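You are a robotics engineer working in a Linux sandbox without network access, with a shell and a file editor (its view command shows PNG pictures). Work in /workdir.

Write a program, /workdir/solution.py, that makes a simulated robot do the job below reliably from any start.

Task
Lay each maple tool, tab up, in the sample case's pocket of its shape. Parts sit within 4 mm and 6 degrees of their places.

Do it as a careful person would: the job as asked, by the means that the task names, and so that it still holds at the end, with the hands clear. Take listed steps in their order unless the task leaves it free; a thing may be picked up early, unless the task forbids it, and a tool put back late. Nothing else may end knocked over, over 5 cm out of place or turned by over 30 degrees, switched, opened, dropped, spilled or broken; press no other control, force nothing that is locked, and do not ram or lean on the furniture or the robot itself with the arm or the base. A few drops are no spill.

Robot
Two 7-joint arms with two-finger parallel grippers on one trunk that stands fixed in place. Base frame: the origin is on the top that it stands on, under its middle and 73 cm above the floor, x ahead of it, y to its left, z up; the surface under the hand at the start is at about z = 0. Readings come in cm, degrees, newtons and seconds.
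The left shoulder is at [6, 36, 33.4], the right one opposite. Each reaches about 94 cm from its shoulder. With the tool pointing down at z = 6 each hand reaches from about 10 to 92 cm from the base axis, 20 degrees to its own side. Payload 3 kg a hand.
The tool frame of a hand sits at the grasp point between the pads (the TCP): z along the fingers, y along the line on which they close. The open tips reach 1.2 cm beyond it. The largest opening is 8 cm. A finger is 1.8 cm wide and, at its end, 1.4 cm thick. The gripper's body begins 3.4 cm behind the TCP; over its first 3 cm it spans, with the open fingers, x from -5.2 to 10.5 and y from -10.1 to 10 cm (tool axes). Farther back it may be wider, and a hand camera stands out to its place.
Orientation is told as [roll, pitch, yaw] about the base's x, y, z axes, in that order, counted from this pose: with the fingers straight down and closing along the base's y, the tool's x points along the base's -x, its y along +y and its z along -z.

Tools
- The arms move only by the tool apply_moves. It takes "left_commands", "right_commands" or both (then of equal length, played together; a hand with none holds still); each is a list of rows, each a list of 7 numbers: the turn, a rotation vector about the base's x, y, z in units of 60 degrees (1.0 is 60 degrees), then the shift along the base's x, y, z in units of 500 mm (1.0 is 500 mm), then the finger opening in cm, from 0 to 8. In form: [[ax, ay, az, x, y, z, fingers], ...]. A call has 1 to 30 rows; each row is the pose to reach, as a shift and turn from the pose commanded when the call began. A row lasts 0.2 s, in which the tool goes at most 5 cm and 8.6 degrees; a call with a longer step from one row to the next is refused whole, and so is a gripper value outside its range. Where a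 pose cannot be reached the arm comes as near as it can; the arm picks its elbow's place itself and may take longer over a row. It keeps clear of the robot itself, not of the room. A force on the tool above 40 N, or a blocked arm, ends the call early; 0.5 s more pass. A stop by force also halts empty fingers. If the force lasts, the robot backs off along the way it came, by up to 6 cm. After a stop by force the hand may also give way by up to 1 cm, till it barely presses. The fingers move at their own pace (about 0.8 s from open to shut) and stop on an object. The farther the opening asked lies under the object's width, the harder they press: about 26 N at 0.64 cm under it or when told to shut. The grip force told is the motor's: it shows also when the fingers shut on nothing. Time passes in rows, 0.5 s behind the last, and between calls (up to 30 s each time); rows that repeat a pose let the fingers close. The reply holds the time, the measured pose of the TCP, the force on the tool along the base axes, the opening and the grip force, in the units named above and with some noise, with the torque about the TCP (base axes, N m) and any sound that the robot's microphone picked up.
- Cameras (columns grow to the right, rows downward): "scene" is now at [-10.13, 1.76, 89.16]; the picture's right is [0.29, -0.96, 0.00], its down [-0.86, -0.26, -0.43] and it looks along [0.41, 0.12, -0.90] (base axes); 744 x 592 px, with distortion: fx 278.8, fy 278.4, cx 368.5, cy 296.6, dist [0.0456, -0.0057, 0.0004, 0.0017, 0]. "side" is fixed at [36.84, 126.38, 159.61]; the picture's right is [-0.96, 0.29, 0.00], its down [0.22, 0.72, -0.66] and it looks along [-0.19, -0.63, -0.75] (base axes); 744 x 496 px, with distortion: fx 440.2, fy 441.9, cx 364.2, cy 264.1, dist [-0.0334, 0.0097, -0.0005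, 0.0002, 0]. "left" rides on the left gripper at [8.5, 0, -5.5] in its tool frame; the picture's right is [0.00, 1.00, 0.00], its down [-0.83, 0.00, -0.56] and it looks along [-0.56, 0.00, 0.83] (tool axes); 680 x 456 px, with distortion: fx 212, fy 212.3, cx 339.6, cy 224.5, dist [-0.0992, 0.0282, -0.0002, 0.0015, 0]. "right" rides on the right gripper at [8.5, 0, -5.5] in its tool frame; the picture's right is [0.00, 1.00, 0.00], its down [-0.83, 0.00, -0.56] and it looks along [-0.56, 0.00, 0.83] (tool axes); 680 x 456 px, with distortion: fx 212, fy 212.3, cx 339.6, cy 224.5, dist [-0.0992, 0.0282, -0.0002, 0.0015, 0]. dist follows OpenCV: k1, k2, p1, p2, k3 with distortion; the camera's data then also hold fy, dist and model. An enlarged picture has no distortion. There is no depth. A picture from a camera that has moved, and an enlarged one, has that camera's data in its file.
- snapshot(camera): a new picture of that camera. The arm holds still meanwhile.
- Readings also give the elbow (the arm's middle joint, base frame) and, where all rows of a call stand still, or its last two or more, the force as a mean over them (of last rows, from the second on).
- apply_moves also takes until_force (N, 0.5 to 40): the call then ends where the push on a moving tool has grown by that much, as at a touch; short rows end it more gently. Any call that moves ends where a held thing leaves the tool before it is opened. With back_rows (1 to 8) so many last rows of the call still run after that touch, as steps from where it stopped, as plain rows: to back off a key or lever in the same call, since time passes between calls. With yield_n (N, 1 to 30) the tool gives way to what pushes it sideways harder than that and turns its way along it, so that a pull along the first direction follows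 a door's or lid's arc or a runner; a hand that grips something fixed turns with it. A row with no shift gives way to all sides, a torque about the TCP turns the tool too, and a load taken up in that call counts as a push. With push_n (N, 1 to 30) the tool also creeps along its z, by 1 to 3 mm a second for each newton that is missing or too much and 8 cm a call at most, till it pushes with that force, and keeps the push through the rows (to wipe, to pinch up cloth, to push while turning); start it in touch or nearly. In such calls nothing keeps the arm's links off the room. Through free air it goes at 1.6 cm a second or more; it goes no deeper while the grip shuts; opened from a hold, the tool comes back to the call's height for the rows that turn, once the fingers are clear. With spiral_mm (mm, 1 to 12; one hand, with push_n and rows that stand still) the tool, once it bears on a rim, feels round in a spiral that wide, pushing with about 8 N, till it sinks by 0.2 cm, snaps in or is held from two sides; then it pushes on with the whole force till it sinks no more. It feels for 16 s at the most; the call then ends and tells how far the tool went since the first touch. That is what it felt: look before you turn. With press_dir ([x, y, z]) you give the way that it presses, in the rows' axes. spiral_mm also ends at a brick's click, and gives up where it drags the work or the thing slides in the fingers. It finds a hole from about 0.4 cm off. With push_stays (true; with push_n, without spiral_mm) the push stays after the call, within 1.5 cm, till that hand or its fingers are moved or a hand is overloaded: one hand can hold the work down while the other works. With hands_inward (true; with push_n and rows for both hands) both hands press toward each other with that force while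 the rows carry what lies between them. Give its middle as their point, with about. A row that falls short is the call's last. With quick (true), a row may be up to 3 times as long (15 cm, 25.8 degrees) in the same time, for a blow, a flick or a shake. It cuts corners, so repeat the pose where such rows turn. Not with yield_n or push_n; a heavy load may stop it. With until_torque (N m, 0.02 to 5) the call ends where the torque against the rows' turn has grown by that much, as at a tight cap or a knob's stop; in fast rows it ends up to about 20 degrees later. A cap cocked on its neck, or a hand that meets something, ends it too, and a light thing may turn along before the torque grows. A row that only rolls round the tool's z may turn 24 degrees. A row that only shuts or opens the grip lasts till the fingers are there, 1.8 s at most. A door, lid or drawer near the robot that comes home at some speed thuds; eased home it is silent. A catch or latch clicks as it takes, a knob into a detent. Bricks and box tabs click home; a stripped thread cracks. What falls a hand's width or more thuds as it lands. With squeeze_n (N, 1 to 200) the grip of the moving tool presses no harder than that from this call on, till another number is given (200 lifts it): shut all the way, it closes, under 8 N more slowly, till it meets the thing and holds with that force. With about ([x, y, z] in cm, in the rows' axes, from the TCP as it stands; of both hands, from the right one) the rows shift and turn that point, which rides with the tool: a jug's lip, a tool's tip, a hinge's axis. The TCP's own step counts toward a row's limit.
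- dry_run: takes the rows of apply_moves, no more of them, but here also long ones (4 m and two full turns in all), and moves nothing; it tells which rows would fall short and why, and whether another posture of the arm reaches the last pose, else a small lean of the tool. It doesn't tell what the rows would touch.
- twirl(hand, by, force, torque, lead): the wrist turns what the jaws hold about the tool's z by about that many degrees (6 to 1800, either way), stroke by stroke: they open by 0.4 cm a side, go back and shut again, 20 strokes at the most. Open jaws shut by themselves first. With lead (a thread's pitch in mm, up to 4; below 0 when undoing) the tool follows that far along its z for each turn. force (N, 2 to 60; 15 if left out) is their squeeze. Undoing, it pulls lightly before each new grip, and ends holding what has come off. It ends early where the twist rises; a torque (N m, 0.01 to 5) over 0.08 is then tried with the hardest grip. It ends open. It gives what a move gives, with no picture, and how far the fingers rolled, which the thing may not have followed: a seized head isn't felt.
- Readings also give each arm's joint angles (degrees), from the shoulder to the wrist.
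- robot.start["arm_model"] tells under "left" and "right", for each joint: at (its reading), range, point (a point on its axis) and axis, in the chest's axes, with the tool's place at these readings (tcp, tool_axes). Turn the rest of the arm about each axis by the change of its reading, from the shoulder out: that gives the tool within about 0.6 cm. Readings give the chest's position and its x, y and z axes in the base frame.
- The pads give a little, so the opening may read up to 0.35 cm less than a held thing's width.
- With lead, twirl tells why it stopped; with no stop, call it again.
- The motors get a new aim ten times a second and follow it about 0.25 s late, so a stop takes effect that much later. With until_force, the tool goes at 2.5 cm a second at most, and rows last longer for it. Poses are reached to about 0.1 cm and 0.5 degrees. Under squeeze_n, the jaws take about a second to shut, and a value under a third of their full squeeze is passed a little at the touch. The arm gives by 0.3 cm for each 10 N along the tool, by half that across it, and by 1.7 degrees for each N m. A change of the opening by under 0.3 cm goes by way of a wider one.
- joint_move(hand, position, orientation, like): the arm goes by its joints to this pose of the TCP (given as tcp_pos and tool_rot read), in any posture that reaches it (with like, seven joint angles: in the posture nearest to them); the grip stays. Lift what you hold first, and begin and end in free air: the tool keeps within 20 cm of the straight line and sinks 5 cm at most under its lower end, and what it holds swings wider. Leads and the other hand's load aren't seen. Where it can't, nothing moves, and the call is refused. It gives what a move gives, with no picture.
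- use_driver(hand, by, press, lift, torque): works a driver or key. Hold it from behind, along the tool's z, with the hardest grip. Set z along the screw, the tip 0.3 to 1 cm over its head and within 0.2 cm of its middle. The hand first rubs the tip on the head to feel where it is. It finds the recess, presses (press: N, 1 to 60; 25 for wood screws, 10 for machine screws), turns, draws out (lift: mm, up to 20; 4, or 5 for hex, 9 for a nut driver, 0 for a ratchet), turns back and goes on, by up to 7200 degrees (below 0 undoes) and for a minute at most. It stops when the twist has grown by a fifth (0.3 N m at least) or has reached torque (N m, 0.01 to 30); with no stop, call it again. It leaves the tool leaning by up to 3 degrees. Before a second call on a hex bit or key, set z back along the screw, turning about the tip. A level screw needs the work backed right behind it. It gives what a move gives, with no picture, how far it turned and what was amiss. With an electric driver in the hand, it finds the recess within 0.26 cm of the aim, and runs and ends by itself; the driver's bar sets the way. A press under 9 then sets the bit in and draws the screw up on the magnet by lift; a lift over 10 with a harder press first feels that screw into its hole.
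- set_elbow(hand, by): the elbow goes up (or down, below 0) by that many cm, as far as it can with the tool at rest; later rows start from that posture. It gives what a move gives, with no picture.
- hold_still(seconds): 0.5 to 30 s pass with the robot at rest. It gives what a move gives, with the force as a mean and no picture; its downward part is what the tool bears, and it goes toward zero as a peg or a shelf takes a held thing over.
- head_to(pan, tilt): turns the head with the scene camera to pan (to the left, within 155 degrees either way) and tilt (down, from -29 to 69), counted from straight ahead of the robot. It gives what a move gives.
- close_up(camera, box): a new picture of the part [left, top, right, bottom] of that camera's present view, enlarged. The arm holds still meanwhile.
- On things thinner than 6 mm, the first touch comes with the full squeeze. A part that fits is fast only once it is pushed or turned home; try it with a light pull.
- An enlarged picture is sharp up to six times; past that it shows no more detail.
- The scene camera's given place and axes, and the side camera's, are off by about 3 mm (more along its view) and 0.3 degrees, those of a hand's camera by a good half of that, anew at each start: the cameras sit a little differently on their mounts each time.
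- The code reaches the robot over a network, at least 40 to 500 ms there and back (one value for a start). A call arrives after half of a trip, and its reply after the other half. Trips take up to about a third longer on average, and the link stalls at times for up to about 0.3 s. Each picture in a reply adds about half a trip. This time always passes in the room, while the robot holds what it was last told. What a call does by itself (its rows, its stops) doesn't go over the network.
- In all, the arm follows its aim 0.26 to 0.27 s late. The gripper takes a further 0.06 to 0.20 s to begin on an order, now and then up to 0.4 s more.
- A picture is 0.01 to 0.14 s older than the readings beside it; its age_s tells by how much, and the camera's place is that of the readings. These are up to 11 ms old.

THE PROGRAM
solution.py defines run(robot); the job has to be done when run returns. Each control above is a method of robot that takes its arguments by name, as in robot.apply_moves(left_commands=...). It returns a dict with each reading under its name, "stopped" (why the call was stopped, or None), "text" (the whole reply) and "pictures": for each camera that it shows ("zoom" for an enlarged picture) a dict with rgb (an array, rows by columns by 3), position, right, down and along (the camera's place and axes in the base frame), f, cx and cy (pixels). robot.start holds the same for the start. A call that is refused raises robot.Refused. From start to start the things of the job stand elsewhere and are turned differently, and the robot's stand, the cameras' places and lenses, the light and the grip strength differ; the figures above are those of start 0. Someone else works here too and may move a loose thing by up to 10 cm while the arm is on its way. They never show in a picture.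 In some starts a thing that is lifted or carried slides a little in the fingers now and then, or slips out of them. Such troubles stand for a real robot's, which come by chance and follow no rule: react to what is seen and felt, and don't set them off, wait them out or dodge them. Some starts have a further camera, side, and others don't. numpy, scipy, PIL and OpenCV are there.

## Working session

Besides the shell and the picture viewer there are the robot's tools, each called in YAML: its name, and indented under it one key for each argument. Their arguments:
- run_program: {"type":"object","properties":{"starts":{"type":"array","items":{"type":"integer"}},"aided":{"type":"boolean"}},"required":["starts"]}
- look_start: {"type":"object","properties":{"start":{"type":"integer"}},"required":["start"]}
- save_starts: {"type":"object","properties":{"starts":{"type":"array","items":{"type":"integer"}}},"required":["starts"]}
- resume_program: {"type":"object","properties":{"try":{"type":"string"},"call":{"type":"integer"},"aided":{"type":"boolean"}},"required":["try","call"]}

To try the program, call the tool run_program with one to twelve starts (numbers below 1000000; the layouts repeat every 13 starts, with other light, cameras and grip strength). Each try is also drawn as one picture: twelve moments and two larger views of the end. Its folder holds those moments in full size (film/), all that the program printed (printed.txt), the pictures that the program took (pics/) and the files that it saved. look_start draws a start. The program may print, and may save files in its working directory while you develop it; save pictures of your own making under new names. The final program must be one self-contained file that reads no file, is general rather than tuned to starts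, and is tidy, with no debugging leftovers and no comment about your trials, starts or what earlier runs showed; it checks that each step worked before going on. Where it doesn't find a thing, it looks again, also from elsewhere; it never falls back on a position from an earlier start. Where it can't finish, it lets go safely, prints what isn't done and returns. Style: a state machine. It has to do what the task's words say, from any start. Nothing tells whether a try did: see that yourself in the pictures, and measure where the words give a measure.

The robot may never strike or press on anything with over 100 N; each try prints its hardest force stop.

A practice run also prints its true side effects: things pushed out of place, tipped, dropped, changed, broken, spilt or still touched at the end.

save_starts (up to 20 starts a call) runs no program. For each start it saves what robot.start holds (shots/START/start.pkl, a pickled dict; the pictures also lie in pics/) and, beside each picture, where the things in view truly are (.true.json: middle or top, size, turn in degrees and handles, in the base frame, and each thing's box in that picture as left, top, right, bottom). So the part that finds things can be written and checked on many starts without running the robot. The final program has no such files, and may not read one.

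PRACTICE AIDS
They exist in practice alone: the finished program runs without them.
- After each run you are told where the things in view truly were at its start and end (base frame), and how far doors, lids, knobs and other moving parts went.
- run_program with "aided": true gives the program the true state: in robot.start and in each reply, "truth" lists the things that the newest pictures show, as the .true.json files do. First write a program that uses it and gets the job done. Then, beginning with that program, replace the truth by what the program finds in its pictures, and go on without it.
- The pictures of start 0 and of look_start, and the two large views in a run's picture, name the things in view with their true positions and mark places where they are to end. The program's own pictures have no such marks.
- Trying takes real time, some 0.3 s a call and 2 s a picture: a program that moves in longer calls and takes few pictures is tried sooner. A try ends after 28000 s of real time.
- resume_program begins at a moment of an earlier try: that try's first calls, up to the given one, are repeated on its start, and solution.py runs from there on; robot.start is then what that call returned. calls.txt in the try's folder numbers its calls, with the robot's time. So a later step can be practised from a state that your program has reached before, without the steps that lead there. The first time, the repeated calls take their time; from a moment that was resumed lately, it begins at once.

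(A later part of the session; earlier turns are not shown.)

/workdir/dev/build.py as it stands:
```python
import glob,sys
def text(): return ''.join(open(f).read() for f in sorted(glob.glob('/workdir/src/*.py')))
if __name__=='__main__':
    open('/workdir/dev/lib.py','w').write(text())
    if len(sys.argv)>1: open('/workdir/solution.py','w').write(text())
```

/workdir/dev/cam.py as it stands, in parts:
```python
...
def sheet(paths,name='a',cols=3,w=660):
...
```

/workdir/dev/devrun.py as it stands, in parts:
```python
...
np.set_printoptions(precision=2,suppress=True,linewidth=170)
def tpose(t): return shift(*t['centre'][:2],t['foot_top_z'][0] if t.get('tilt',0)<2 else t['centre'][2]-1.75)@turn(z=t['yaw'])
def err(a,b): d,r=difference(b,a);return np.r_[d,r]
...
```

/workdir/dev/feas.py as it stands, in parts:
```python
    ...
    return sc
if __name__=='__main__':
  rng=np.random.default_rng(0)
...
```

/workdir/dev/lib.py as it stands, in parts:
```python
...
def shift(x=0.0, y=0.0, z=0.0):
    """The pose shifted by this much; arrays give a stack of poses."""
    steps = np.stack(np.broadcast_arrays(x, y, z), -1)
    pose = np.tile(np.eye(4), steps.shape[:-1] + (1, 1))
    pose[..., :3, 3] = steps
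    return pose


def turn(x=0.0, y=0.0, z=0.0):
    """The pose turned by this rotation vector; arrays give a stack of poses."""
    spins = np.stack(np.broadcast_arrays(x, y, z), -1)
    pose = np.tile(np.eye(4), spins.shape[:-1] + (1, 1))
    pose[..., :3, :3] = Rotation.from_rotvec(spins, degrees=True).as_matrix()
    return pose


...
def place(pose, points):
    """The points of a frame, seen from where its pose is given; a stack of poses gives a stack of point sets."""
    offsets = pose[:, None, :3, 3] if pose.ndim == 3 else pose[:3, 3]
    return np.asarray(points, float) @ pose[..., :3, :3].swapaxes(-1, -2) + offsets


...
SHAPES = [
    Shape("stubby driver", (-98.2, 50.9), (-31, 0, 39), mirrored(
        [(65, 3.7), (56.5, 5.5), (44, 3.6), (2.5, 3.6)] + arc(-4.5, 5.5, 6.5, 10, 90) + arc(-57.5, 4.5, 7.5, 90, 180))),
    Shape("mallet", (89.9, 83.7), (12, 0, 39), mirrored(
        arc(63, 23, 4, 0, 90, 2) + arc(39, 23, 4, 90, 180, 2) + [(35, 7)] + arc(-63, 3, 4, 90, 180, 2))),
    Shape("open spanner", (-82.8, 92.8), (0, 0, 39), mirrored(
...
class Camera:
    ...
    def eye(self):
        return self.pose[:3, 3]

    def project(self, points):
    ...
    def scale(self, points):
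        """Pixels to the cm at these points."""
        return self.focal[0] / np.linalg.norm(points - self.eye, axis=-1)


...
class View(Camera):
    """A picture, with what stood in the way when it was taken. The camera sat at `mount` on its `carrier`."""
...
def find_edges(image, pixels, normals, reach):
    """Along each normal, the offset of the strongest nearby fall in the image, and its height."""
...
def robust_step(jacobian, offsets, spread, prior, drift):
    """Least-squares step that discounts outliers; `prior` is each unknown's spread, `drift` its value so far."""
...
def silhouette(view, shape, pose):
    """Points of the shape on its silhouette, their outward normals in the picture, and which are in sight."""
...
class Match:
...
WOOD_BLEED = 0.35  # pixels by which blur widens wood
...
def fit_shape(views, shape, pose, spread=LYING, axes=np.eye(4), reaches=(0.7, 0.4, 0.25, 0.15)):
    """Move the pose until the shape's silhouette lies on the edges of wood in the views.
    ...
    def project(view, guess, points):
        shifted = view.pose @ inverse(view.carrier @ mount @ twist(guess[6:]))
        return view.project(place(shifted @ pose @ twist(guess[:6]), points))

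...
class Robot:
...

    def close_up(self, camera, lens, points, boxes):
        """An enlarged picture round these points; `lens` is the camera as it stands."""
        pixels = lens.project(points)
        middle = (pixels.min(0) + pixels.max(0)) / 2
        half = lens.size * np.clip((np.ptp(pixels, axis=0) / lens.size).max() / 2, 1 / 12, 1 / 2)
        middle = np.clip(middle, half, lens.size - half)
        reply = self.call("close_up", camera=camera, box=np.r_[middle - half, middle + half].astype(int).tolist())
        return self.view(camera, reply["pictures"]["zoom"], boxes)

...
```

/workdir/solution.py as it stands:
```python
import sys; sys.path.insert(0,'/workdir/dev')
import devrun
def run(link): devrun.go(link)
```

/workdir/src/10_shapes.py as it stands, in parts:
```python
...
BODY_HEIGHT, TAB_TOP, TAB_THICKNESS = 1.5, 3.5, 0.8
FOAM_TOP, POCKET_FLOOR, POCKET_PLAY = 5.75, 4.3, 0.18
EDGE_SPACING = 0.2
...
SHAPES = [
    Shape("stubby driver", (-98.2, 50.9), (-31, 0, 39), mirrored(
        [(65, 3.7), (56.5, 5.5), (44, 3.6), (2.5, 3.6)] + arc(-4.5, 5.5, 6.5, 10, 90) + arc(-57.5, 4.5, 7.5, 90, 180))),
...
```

View /workdir/runs/012_start2/film.png

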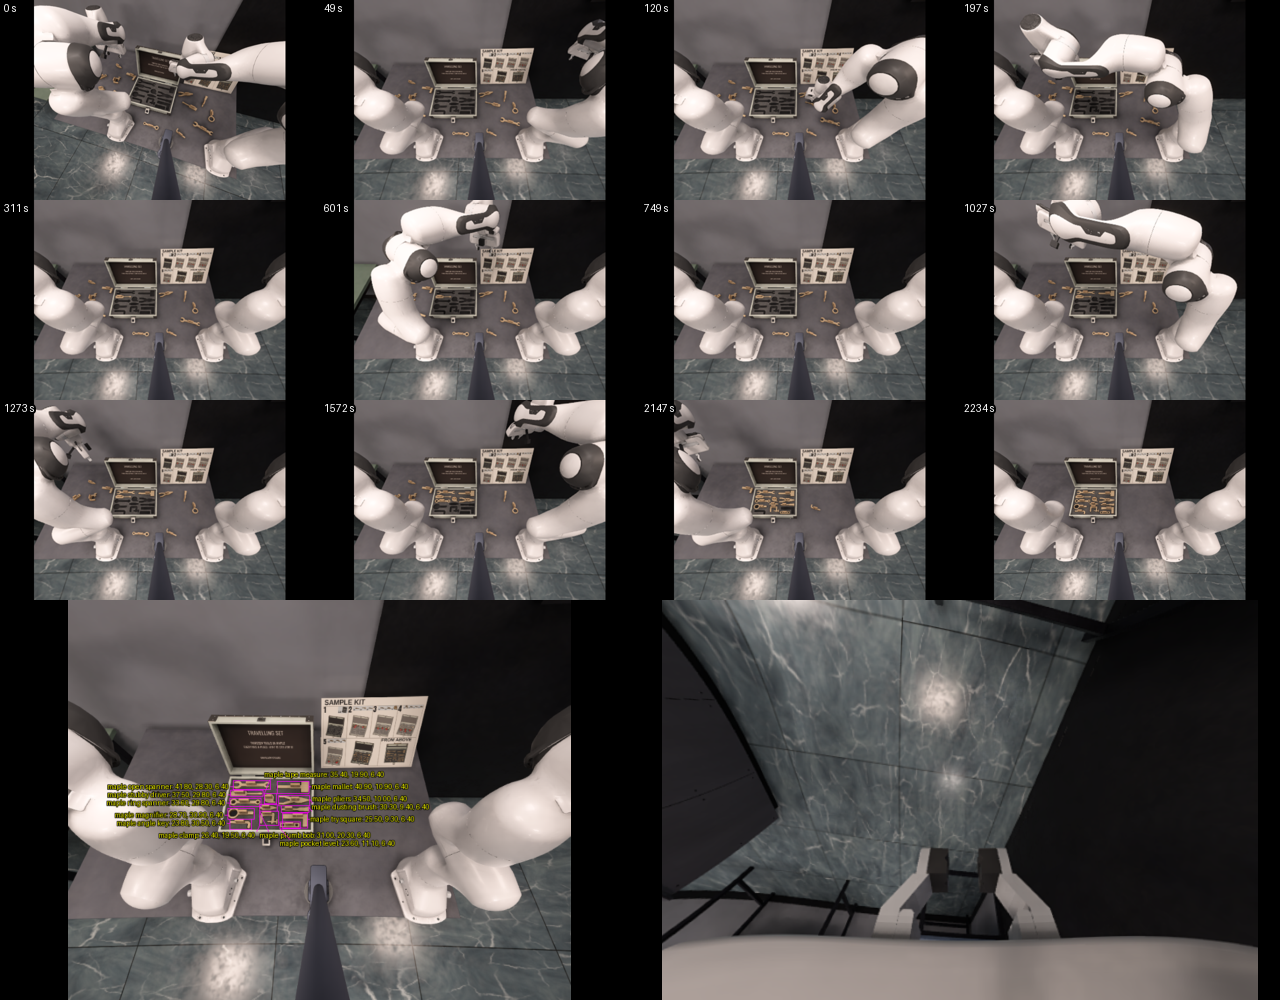

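```bash
cd /workdir; cat dev/cam.py | head -40; ls runs/012_start2 | head; du -sh runs/012_start2/*; df -h /workdir | tail -1
cat > dev/ov.py <<'E'
"""overlay: python ov.py RUN idx..."""
import sys,pickle
from lib import *
from cam import sheet
S={s.name:s for s in SHAPES}
np.set_printoptions(precision=2,suppress=True,linewidth=170)
def load(run): return pickle.load(open(f'/workdir/runs/{run}/out.pkl','rb'))
def pic(o):
    p=dict(o['pic']);p['rgb']=cv2.imdecode(p['jpg'],1);return p
def mkview(o,boxes=()): return View(pic(o),o['carrier'],o['mount'],boxes,o['spheres'])
def tpose(t): return shift(*t['centre'][:2],t['foot_top_z'][0] if t.get('tilt',0)<2 else t['centre'][2]-1.75)@turn(z=t['yaw'])
def draw(im,v,sh,pose,col=(0,255,0),alle=False):
    pts,n,seen=silhouette(v,sh,pose)
    if alle:
        for p in v.project(place(pose,sh.edge_points)): cv2.circle(im,tuple(np.round(p*8).astype(int)),5,(0,120,255),-1,cv2.LINE_AA,3)
    for p,s in zip(v.project(place(pose,pts)),seen): cv2.circle(im,tuple(np.round(p*8).astype(int)),9,col if s else (255,0,0),-1,cv2.LINE_AA,3)
    return im
def bright(im): return np.clip(255*(im/255.)**0.7,0,255).astype(np.uint8)
if __name__=='__main__':
    O=load(sys.argv[1]);ims=[]
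    for i in map(int,sys.argv[2:]):
        o=O[i];v=mkview(o);im=bright(pic(o)['rgb']).copy()
        for name,p0,p1,a,s in o['fits'][-1:]: draw(im,v,S[name],p1,alle=True)
        cv2.putText(im,f"{i} {o['tag']}",(5,20),0,.7,(255,255,0),2);ims.append(im)
    sheet(ims)
E
grep -A14 "STATE grasp" runs/012_start2/log.txt runs/012_start0/log.txt -h | grep -E "STATE carry|fit .* view" | awk '/STATE carry/{f=1;next} f==1{print;f=0}' | cut -c1-170 | sort -k3,4 | head -70
```

```text
import numpy as np, cv2, json, pickle, glob
class Cam:
    def __init__(s,p):
        s.rgb=p.get('rgb'); s.pos=np.array(p['position'],float)
        R=np.array([p['right'],p['down'],p['along']],float); u,_,vt=np.linalg.svd(R); s.R=u@vt
        s.fx=p['f']; s.fy=p.get('fy',p['f']); s.cx=p['cx']; s.cy=p['cy']; s.dist=np.array(p.get('dist',[0]*5),float)
    def project(s,P):
        c=(np.asarray(P,float)-s.pos)@s.R.T
        z=np.maximum(c[...,2],1e-3); x=c[...,0]/z; y=c[...,1]/z
        k1,k2,p1,p2,k3=s.dist; r2=np.minimum(x*x+y*y,4.5); g=1+r2*(k1+r2*(k2+r2*k3))
        xd=x*g+2*p1*x*y+p2*(r2+2*x*x); yd=y*g+p1*(r2+2*y*y)+2*p2*x*y
        return np.stack([s.fx*xd+s.cx,s.fy*yd+s.cy],-1)
    def rays(s,uv):
        uv=np.asarray(uv,float); K=np.array([[s.fx,0,s.cx],[0,s.fy,s.cy],[0,0,1]])
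        n=cv2.undistortPointsIter(uv.reshape(-1,1,2),K,s.dist,None,None,(3,40,1e-9)).reshape(uv.shape)
        return np.concatenate([n,np.ones(n.shape[:-1]+(1,))],-1)@s.R
    def onz(s,uv,z):
        d=s.rays(uv); return s.pos+d*((z-s.pos[2])/d[...,2])[...,None]
    def rect(s,x0,x1,y0,y1,z,res):
        xs=np.arange(x1,x0,-res); ys=np.arange(y1,y0,-res)
        X,Y=np.meshgrid(xs,ys,indexing='ij'); uv=s.project(np.stack([X,Y,np.full_like(X,z)],-1)).astype('f4')
        return cv2.remap(s.rgb,uv[...,0],uv[...,1],cv2.INTER_CUBIC)
def load(path):
    p=json.load(open(path.replace('.png','.json'))); p['rgb']=cv2.imread(path)[...,::-1].copy(); return p
def start(s): return pickle.load(open(f'/workdir/shots/{s}/start.pkl','rb'))
def truth(s):
    T={}
    for f in glob.glob(f'/workdir/shots/{s}/pics/*.true.json'):
        for t in json.load(open(f))['things']: T[t['name']]=t
    return T
def save(n,im): cv2.imwrite('/workdir/v/'+n+'.png',np.ascontiguousarray(im[...,::-1]) if im.ndim==3 else im)
def sheet(paths,name='a',cols=3,w=660):
    ims=[]
    for p in paths:
        im=cv2.imread(p)[...,::-1] if isinstance(p,str) else p
        if im.ndim==2: im=np.dstack([im]*3)
        im=cv2.resize(im,(w,int(im.shape[0]*w/im.shape[1])),interpolation=cv2.INTER_AREA if w<im.shape[1] else cv2.INTER_CUBIC)
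        if isinstance(p,str): cv2.putText(im,p.split('/')[-1],(5,18),0,0.55,(255,255,0),1)
        ims.append(im)
    rows=[]
calls.txt
film
film.png
log.txt
out.pkl
pics
printed.txt
solution.py
32K	runs/012_start2/calls.txt
2.6M	runs/012_start2/film
1.3M	runs/012_start2/film.png
312K	runs/012_start2/log.txt
179M	runs/012_start2/out.pkl
173M	runs/012_start2/pics
4.0K	runs/012_start2/printed.txt
4.0K	runs/012_start2/solution.py
/dev/vda        252G  2.8G   79G   4% /
   # fit angle key view 455 ag 0.98 seen 0.87 moved [ 0.04  0.01  0.   -0.   -0.   -0.18] err [ 0.06  0.   -0.13  0.03  0.08 -0.42] tilt 0
   # fit angle key view 459 ag 1.00 seen 0.65 moved [-0.05  0.    0.   -0.   -0.    0.06] err [-0.04 -0.   -0.01 -0.   -0.    0.38] tilt 0
   # fit angle key view 722 ag 0.75 seen 0.89 moved [-0.01  0.02  0.    0.   -0.   -0.11] err [-0.01  0.02  0.01  0.    0.    0.04] tilt 0
   # fit angle key view 726 ag 0.83 seen 0.95 moved [-0.03  0.08  0.    0.   -0.    0.03] err [-0.06  0.05 -0.01 -0.01 -0.21 -0.35] tilt 0
   # fit angle key view 730 ag 0.76 seen 0.89 moved [-0.09  0.05  0.    0.   -0.   -0.  ] err [-0.01  0.04  0.    0.    0.    0.41] tilt 0
   # fit angle key view 737 ag 0.78 seen 0.68 moved [-0.01 -0.04 -0.   -0.    0.    0.38] err [-0.07  0.13  1.15 -0.    0.   -0.2 ] tilt 1
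   # fit angle key view 761 ag 0.78 seen 0.71 moved [ 0.05 -0.02 -0.   -0.    0.    0.67] err [0.03 0.13 1.13 0.   0.   0.38] tilt 2
   # fit angle key view 777 ag 0.79 seen 0.69 moved [-0.04 -0.01 -0.   -0.   -0.   -0.83] err [ 0.01  0.14  1.23 -0.1   0.26 -0.82] tilt 1
   # fit clamp view 345 ag 0.91 seen 0.92 moved [ 0.02  0.01 -0.    0.    0.   -0.12] err [-0.06  0.07 -0.02  0.    0.   -0.5 ] tilt 0
   # fit clamp view 527 ag 0.83 seen 0.66 moved [-0.02 -0.05  0.   -0.    0.   -0.12] err [ 0.1  -0.06 -0.01  0.06  0.08 -0.61] tilt 0
   # fit dusting brush view 445 ag 0.90 seen 0.91 moved [-0.02 -0.07 -0.    0.    0.   -0.2 ] err [-0.04  0.02  0.02  0.    0.   -0.4 ] tilt 0
   # fit dusting brush view 712 ag 0.95 seen 0.91 moved [ 0.07 -0.01 -0.   -0.    0.    0.29] err [ 0.07 -0.    0.    0.03  0.1   0.15] tilt 0
   # fit magnifier view 327 ag 0.88 seen 0.71 moved [-0.11 -0.05  0.   -0.    0.    0.08] err [-0.21 -0.01  0.03 -0.01 -0.1   0.19] tilt 0
   # fit magnifier view 331 ag 0.91 seen 0.71 moved [-0.08 -0.05  0.   -0.    0.   -0.24] err [-0.19 -0.07 -0.02  0.01  0.1  -0.02] tilt 0
   # fit magnifier view 516 ag 0.93 seen 0.83 moved [ 0.03  0.02 -0.    0.   -0.   -0.32] err [-0.04 -0.    0.02  0.06  0.08 -0.08] tilt 0
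   # fit mallet view 107 ag 0.98 seen 0.87 moved [-0.02  0.05 -0.   -0.   -0.   -0.13] err [-0.03  0.05 -0.09 -0.   -0.    0.34] tilt 0
   # fit mallet view 114 ag 0.77 seen 0.89 moved [ 0.05  0.05 -0.    0.    0.    0.  ] err [ 0.19 -0.02 -0.03  0.08  0.06 -0.51] tilt 0
   # fit mallet view 118 ag 0.75 seen 0.90 moved [ 0.11  0.1  -0.    0.    0.    0.08] err [ 0.1   0.01  0.01 -0.08 -0.06 -0.37] tilt 0
   # fit mallet view 125 ag 0.75 seen 0.89 moved [ 0.1   0.08 -0.    0.    0.   -0.02] err [ 0.1  -0.03 -0.06 -0.06  0.08 -0.48] tilt 0
   # fit mallet view 159 ag 0.88 seen 0.88 moved [-0.02 -0.01 -0.    0.    0.   -0.11] err [ 0.08 -0.07 -0.05  0.    0.   -0.3 ] tilt 0
   # fit open spanner view 163 ag 0.69 seen 0.92 moved [ 0.01  0.08 -0.    0.   -0.    0.02] err [-0.09  0.02  0.01 -0.   -0.    0.29] tilt 0
   # fit open spanner view 164 ag 0.86 seen 0.71 moved [ 0.1   0.03 -0.   -0.    0.   -0.38] err [ 0.04  0.02 -0.01 -0.03 -0.09 -0.42] tilt 0
   # fit open spanner view 168 ag 0.68 seen 0.93 moved [ 0.05 -0.03  0.    0.    0.   -0.13] err [ 0.01 -0.14 -0.03  0.   -0.    0.09] tilt 0
   # fit pliers view 254 ag 0.87 seen 0.57 moved [-0.1   0.13  0.   -0.   -0.   -0.17] err [-0.08  0.02 -0.01 -0.03  0.1   0.43] tilt 0
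   # fit pliers view 387 ag 0.82 seen 0.50 moved [-0.09 -0.09 -0.   -0.   -0.   -0.2 ] err [-0.05  0.01 -0.03 -0.   -0.   -0.15] tilt 0
   # fit plumb bob view 336 ag 0.98 seen 0.71 moved [ 0.01 -0.04  0.   -0.   -0.   -0.45] err [-0.07 -0.05  0.02  0.03  0.1  -0.05] tilt 0
   # fit plumb bob view 340 ag 0.92 seen 0.75 moved [ 0.01 -0.08 -0.    0.    0.    0.07] err [-0.01 -0.06 -0.03  0.    0.    0.45] tilt 0
   # fit plumb bob view 522 ag 0.96 seen 0.74 moved [ 0.05 -0.01 -0.   -0.    0.   -0.43] err [ 0.03 -0.03 -0.    0.09  0.34 -0.12] tilt 0
   # fit pocket level view 450 ag 0.90 seen 0.62 moved [ 0.05  0.11 -0.   -0.   -0.   -0.02] err [ 0.09  0.01 -0.01  0.    0.   -0.21] tilt 0
   # fit pocket level view 717 ag 0.87 seen 0.65 moved [-0.04  0.01 -0.    0.   -0.   -0.89] err [-0.04  0.13 -0.01 -0.    0.   -0.24] tilt 1
   # fit ring spanner view 249 ag 0.99 seen 0.71 moved [-0.08  0.04 -0.   -0.   -0.   -0.02] err [-0.03 -0.   -0.03 -0.    0.    0.39] tilt 1
   # fit ring spanner view 299 ag 0.96 seen 0.81 moved [-0.02 -0.   -0.   -0.   -0.   -0.28] err [-0.04  0.06 -0.01  0.13  0.03 -0.26] tilt 0
   # fit ring spanner view 303 ag 0.87 seen 0.82 moved [-0.02  0.04 -0.   -0.    0.   -0.06] err [-0.03  0.06  0.02  0.05  0.06 -0.35] tilt 0
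   # fit ring spanner view 307 ag 0.54 seen 0.90 moved [ 0.   -0.04  0.   -0.    0.   -0.19] err [-0.06 -0.1  -0.01  0.12 -0.16  0.33] tilt 1
   # fit stubby driver view 34 ag 0.68 seen 0.85 moved [-0.14 -0.48 -0.   -0.    0.   -0.15] err [-0.07 -0.02 -0.01 -0.19  0.06 -0.09] tilt 0
   # fit stubby driver view 36 ag 0.66 seen 0.86 moved [-0.28  0.38 -0.    0.    0.    0.3 ] err [-0.05 -0.11  0.03  0.    0.    0.15] tilt 0
   # fit stubby driver view 40 ag 0.70 seen 0.86 moved [-0.2   0.47 -0.    0.    0.   -0.13] err [ 0.09  0.09 -0.02  0.    0.   -0.3 ] tilt 0
   # fit stubby driver view 60 ag 0.84 seen 0.86 moved [ 0.08  0.55  0.    0.    0.   -0.37] err [ 0.06  0.1   0.04  0.3  -0.   -0.93] tilt 0
   # fit tape measure view 259 ag 0.91 seen 0.67 moved [ 0.07  0.05  0.   -0.    0.    0.58] err [ 0.13  0.   -0.02  0.05 -0.09  0.78] tilt 0
   # fit tape measure view 392 ag 0.76 seen 0.60 moved [-0.    0.09  0.   -0.    0.   -0.54] err [-0.03  0.04  0.07  0.   -0.    0.09] tilt 1
   # fit try square view 464 ag 0.93 seen 0.78 moved [ 0.   -0.06 -0.   -0.   -0.   -0.21] err [-0.04 -0.07 -0.01 -0.   -0.   -0.33] tilt 0
   # fit try square view 809 ag 0.80 seen 0.72 moved [-0.02 -0.01 -0.   -0.    0.    0.07] err [-0.05  0.1   0.03  0.1  -0.02  0.65] tilt 0
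```

```bash
cd /workdir/dev; export OMP_NUM_THREADS=1 OPENBLAS_NUM_THREADS=1; python ov.py 012_start2 33 34 36 37 163 344 345 346 258
```

```text
(no output)
```

View /workdir/v/a.png

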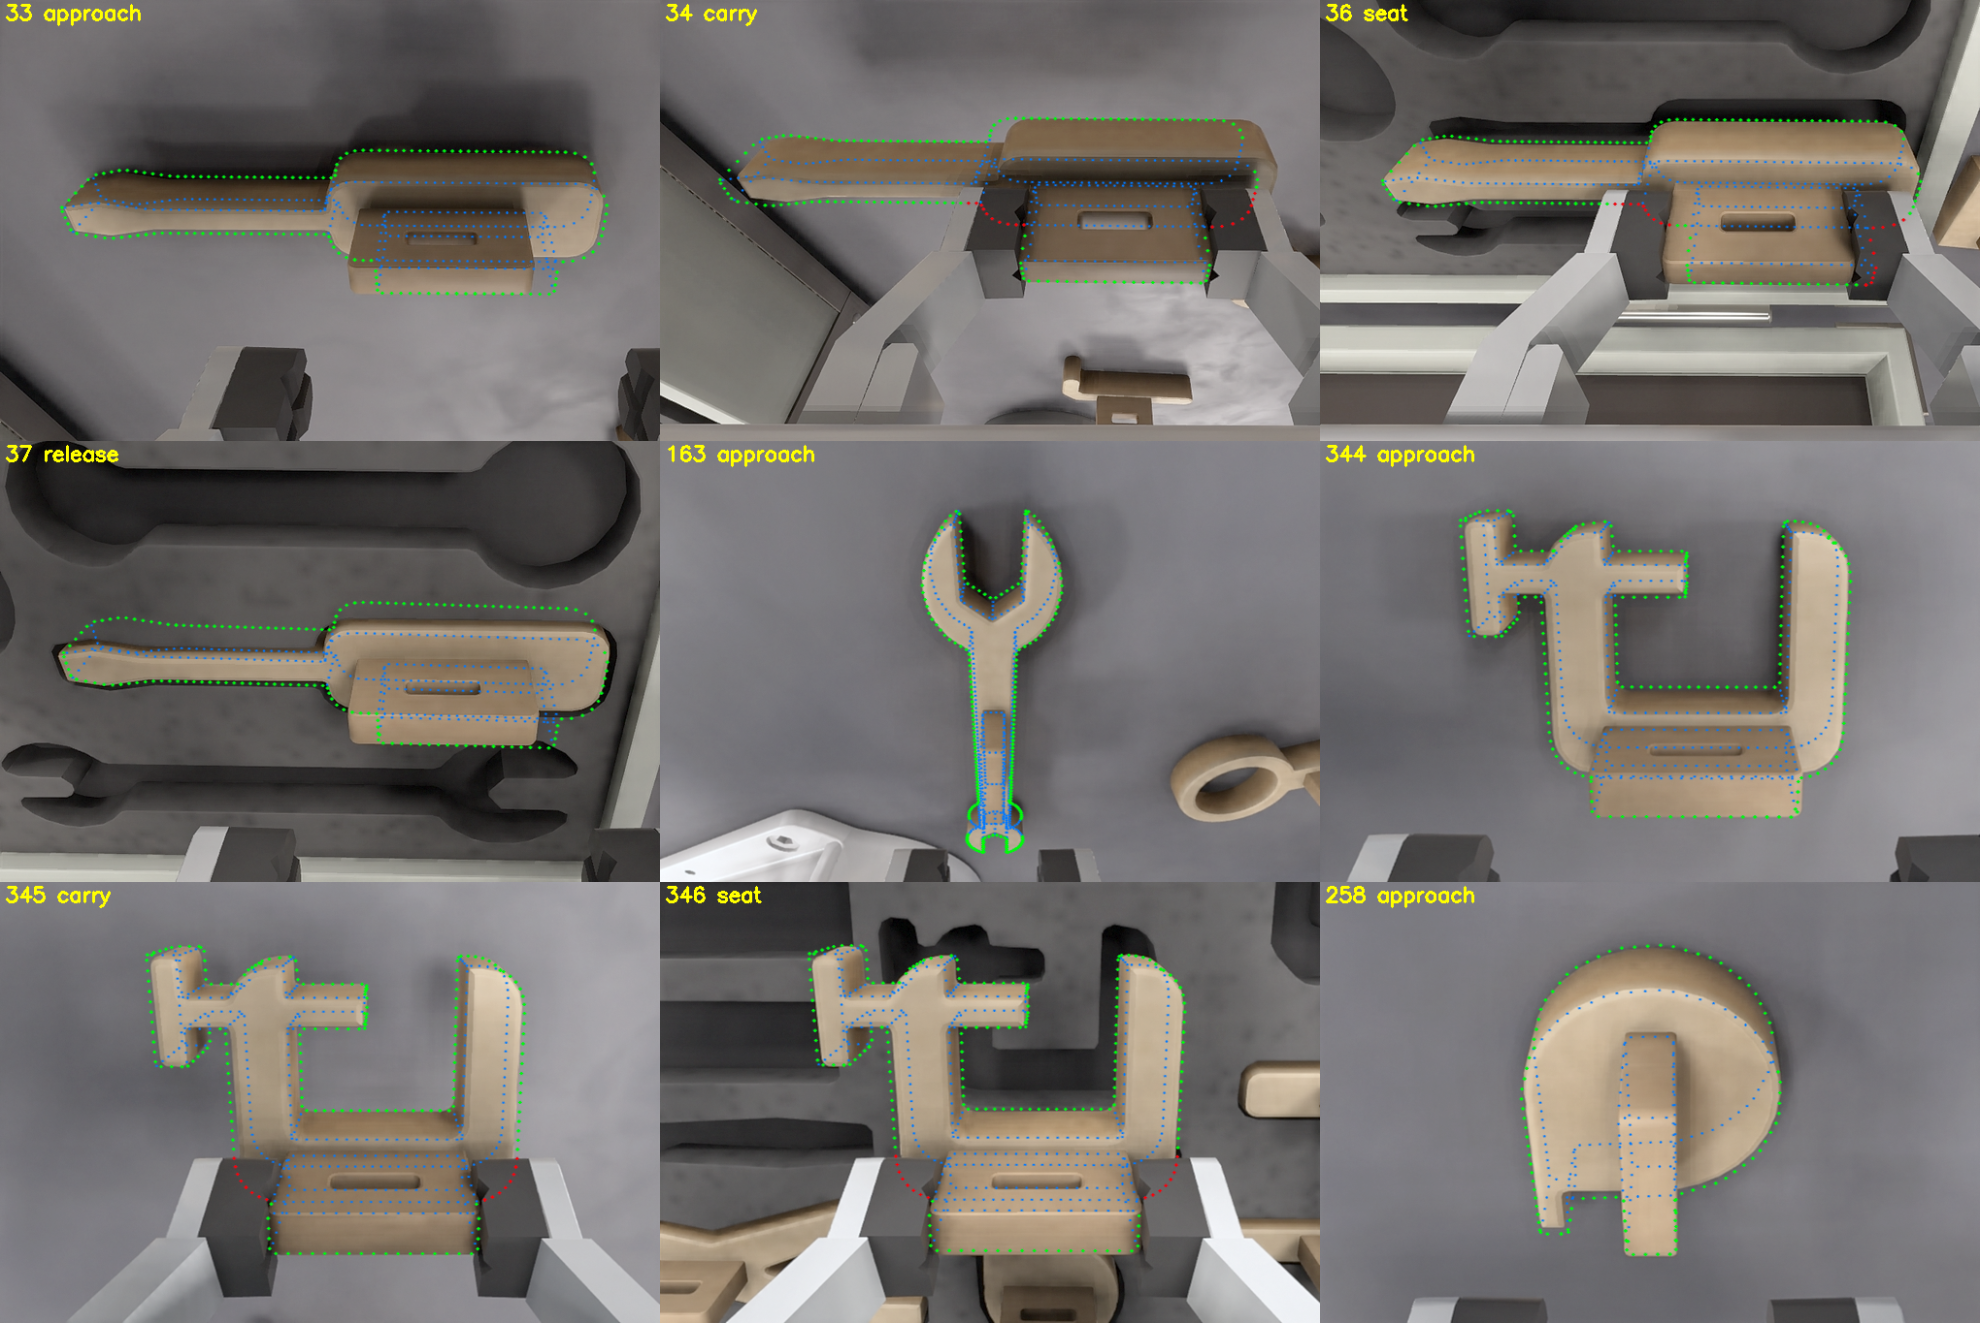

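```bash
cd /workdir; sed -i 's/Shape("stubby driver", (-98.2, 50.9), (-31, 0, 39)/Shape("stubby driver", (-98.2, 50.9), (-26, 0, 39)/; s/FOAM_TOP, POCKET_FLOOR, POCKET_PLAY = 5.75, 4.3, 0.18/FOAM_TOP, POCKET_FLOOR, POCKET_PLAY = 5.75, 4.62, 0.18/' src/10_shapes.py; python dev/build.py; cd dev; export OMP_NUM_THREADS=1 OPENBLAS_NUM_THREADS=1
cat > tabs.py <<'E'
from ov import *
import glob,collections
data=collections.defaultdict(list)
for run in ['012_start0','012_start2']:
    for o in load(run):
        if o['tag'] in('approach','look','carry') and o['hand']!='scene' and o['fits']:
            name,p0,p1,a,s=max(o['fits'],key=lambda f:f[3]*f[4])
            if a>.6 and s>.5 and (p1[2,3]<.1 or o['tag']=='carry'): data[name].append((o,p1))
keep={}
for name,L in data.items():
    sh=S[name];J=[];R=[];keep[name]=[]
    for o,p in L[:14]:
        v=mkview(o);m=fit_shape([v],sh,p);p=m.pose;keep[name].append((o,p))
        pts,n,seen=silhouette(v,sh,p);k=seen&(pts[:,2]>1.6);pts,n=pts[k],n[k]
        px=v.project(place(p,pts));sc=v.scale(p[:3,3])
        off,st=find_edges(v.wood,px,n,.45*sc);ok=st>.3
        d=pts-sh.tab;z=0*d[:,0]
        D=[np.c_[z+1,z,z],np.c_[z,z+1,z],np.c_[d[:,0]/sh.tab_size[0],z,z],np.c_[z,d[:,1]/.8,z],np.c_[z,z,(pts[:,2]-1.5)/2]]
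        J.append(np.array([((v.project(place(p,pts+.01*e))-px)*n).sum(1) for e in D]).T[ok]/.01/sc);R.append((off-WOOD_BLEED)[ok]/sc)
    J=np.vstack(J);R=np.concatenate(R)
    x=robust_step(J,R,.04,np.full(5,.3),np.zeros(5))
    print(f'{name:15s}',len(L),len(R),'tab',sh.tab[:2]*10,sh.tab_size[0]*10,'dx dy dlen dthick dtop (mm)',x*10,'sd',np.sqrt(np.diag(np.linalg.inv(J.T@J+1e-3*np.eye(5))))*.04*10)
pickle.dump(keep,open('/workdir/dev/keep.pkl','wb'))
E
python tabs.py
```

```text
mallet          18 350 tab [12.  0.] 39.0 dx dy dlen dthick dtop (mm) [ 0.19  0.14  1.22  0.79 -0.06] sd [0.04 0.06 0.09 0.15 0.05]
clamp           5 123 tab [-7.  18.5] 35.0 dx dy dlen dthick dtop (mm) [-0.29 -0.2   1.14  0.83 -0.15] sd [0.05 0.1  0.1  0.29 0.08]
tape measure    6 122 tab [-4.  0.] 27.0 dx dy dlen dthick dtop (mm) [ 0.44 -0.02 -0.45  0.77  0.15] sd [0.12 0.04 0.27 0.08 0.08]
plumb bob       8 57 tab [-6.  0.] 29.0 dx dy dlen dthick dtop (mm) [ 0.51  0.15  0.66  1.07 -0.31] sd [0.16 0.06 0.3  0.14 0.14]
stubby driver   9 250 tab [-26.   0.] 39.0 dx dy dlen dthick dtop (mm) [ 0.18  0.03  1.05  0.38 -0.01] sd [0.04 0.04 0.08 0.22 0.07]
open spanner    6 141 tab [0. 0.] 39.0 dx dy dlen dthick dtop (mm) [-0.03  0.34  1.5   1.6  -0.37] sd [0.04 0.13 0.11 0.26 0.07]
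ring spanner    9 145 tab [0. 0.] 39.0 dx dy dlen dthick dtop (mm) [0.11 0.13 1.79 0.74 0.11] sd [0.07 0.03 0.15 0.1  0.09]
pliers          3 25 tab [6. 0.] 31.0 dx dy dlen dthick dtop (mm) [-0.82 -0.08  0.4   0.8  -0.22] sd [ 5.58  0.09 11.36  0.2   0.38]
magnifier       10 140 tab [16.  0.] 33.0 dx dy dlen dthick dtop (mm) [-1.61 -0.08 -0.06  0.77 -0.18] sd [0.07 0.03 0.16 0.07 0.07]
dusting brush   4 116 tab [-24.   0.] 30.0 dx dy dlen dthick dtop (mm) [ 1.26 -0.11  0.57  0.75  0.33] sd [1.78 0.04 3.51 0.09 0.4 ]
pocket level    5 40 tab [0. 0.] 30.0 dx dy dlen dthick dtop (mm) [ 0.37 -0.01  0.62  1.17  0.22] sd [0.14 0.1  0.3  0.2  0.09]
angle key       15 334 tab [ 2. 10.] 33.0 dx dy dlen dthick dtop (mm) [-0.31 -0.02  1.91  1.05 -0.41] sd [0.08 0.02 0.18 0.05 0.08]
try square      4 31 tab [13. 17.] 39.0 dx dy dlen dthick dtop (mm) [-0.47 -0.05 -0.23  0.92  0.31] sd [ 5.61  0.08 11.35  0.18  0.48]
```

```bash
cd /workdir; cat > dev/lg.py <<'E'
"""compact log: python lg.py RUN from to"""
import sys,re
L=open(f'/workdir/runs/{sys.argv[1]}/log.txt').read().split('\n');a,b=int(sys.argv[2]),int(sys.argv[3]);on=False
for l in L:
    m=re.match(r'(\d+) ',l)
    if m: on=a<=int(m.group(1))<=b
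    if on and 'close_up' not in l:
        l=re.sub(r'\["(left|right) joints allow[^"]*",? ?','[',l);l=l.replace(' None','').replace("'",'')
        l=re.sub(r"\{position.*?\} ",'',l);print(re.sub(r' +',' ',l)[:230])
E
grep -n -B3 "SETBACK" runs/012_start0/log.txt | grep -E "^[0-9]+-[0-9]+ |SETBACK" | cut -c1-90 | awk '/SETBACK/{print prev; print; next}{prev=$0}' | head -40
```

```text
214-144 234.3 apply_moves left {'rows': 1, 'last': [-0.13, -0.14, 0.15, -0.05, -0.06, 0.65
215:   # SETBACK seat the stubby driver does not go into its pocket
537-359 None close_up left {'box': [184, 164, 517, 387]} -> None None None None None  
540:   # SETBACK carry there is no way to carry the mallet
564-373 None close_up left {'box': [188, 169, 512, 386]} -> None None None None None  
567:   # SETBACK carry there is no way to carry the mallet
1285-863 None close_up left {'box': [143, 152, 533, 414]} -> None None None None None  
1288:   # SETBACK carry there is no way to carry the ring spanner
2218-1444 None close_up left {'box': [252, 224, 437, 348]} -> None None None None None  
2221:   # SETBACK seat the clamp does not sit in the fingers as it should
2813-1809 None close_up right {'box': [238, 183, 496, 356]} -> None None None None None  
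2816:   # SETBACK carry there is no way to carry the angle key
2842-1825 None close_up right {'box': [243, 173, 488, 337]} -> None None None None None  
2845:   # SETBACK carry there is no way to carry the angle key
2979-1914 3393.4 apply_moves right {'rows': 1, 'last': [0.17, 0.1, 0.18, -0.16, 0.02, 0.11
2980:   # SETBACK seat the angle key does not go into its pocket
3016-1937 3432.2 apply_moves right {'rows': 2, 'last': [0.0, 0.0, 0.0, 0.0, 0.0, 0.0, 0.0]
3017:   # SETBACK grasp the jaws closed to 0.01 cm on the angle key
3115-2004 3537.8 apply_moves right {'rows': 1, 'last': [-0.01, 0.05, -0.11, -0.05, -0.03, 
3116:   # SETBACK seat the angle key does not go into its pocket
3205-2062 3616.7 apply_moves right {'rows': 1, 'last': [0.01, 0.21, -0.16, -0.07, 0.02, 0.
3206:   # SETBACK seat the angle key does not go into its pocket
```

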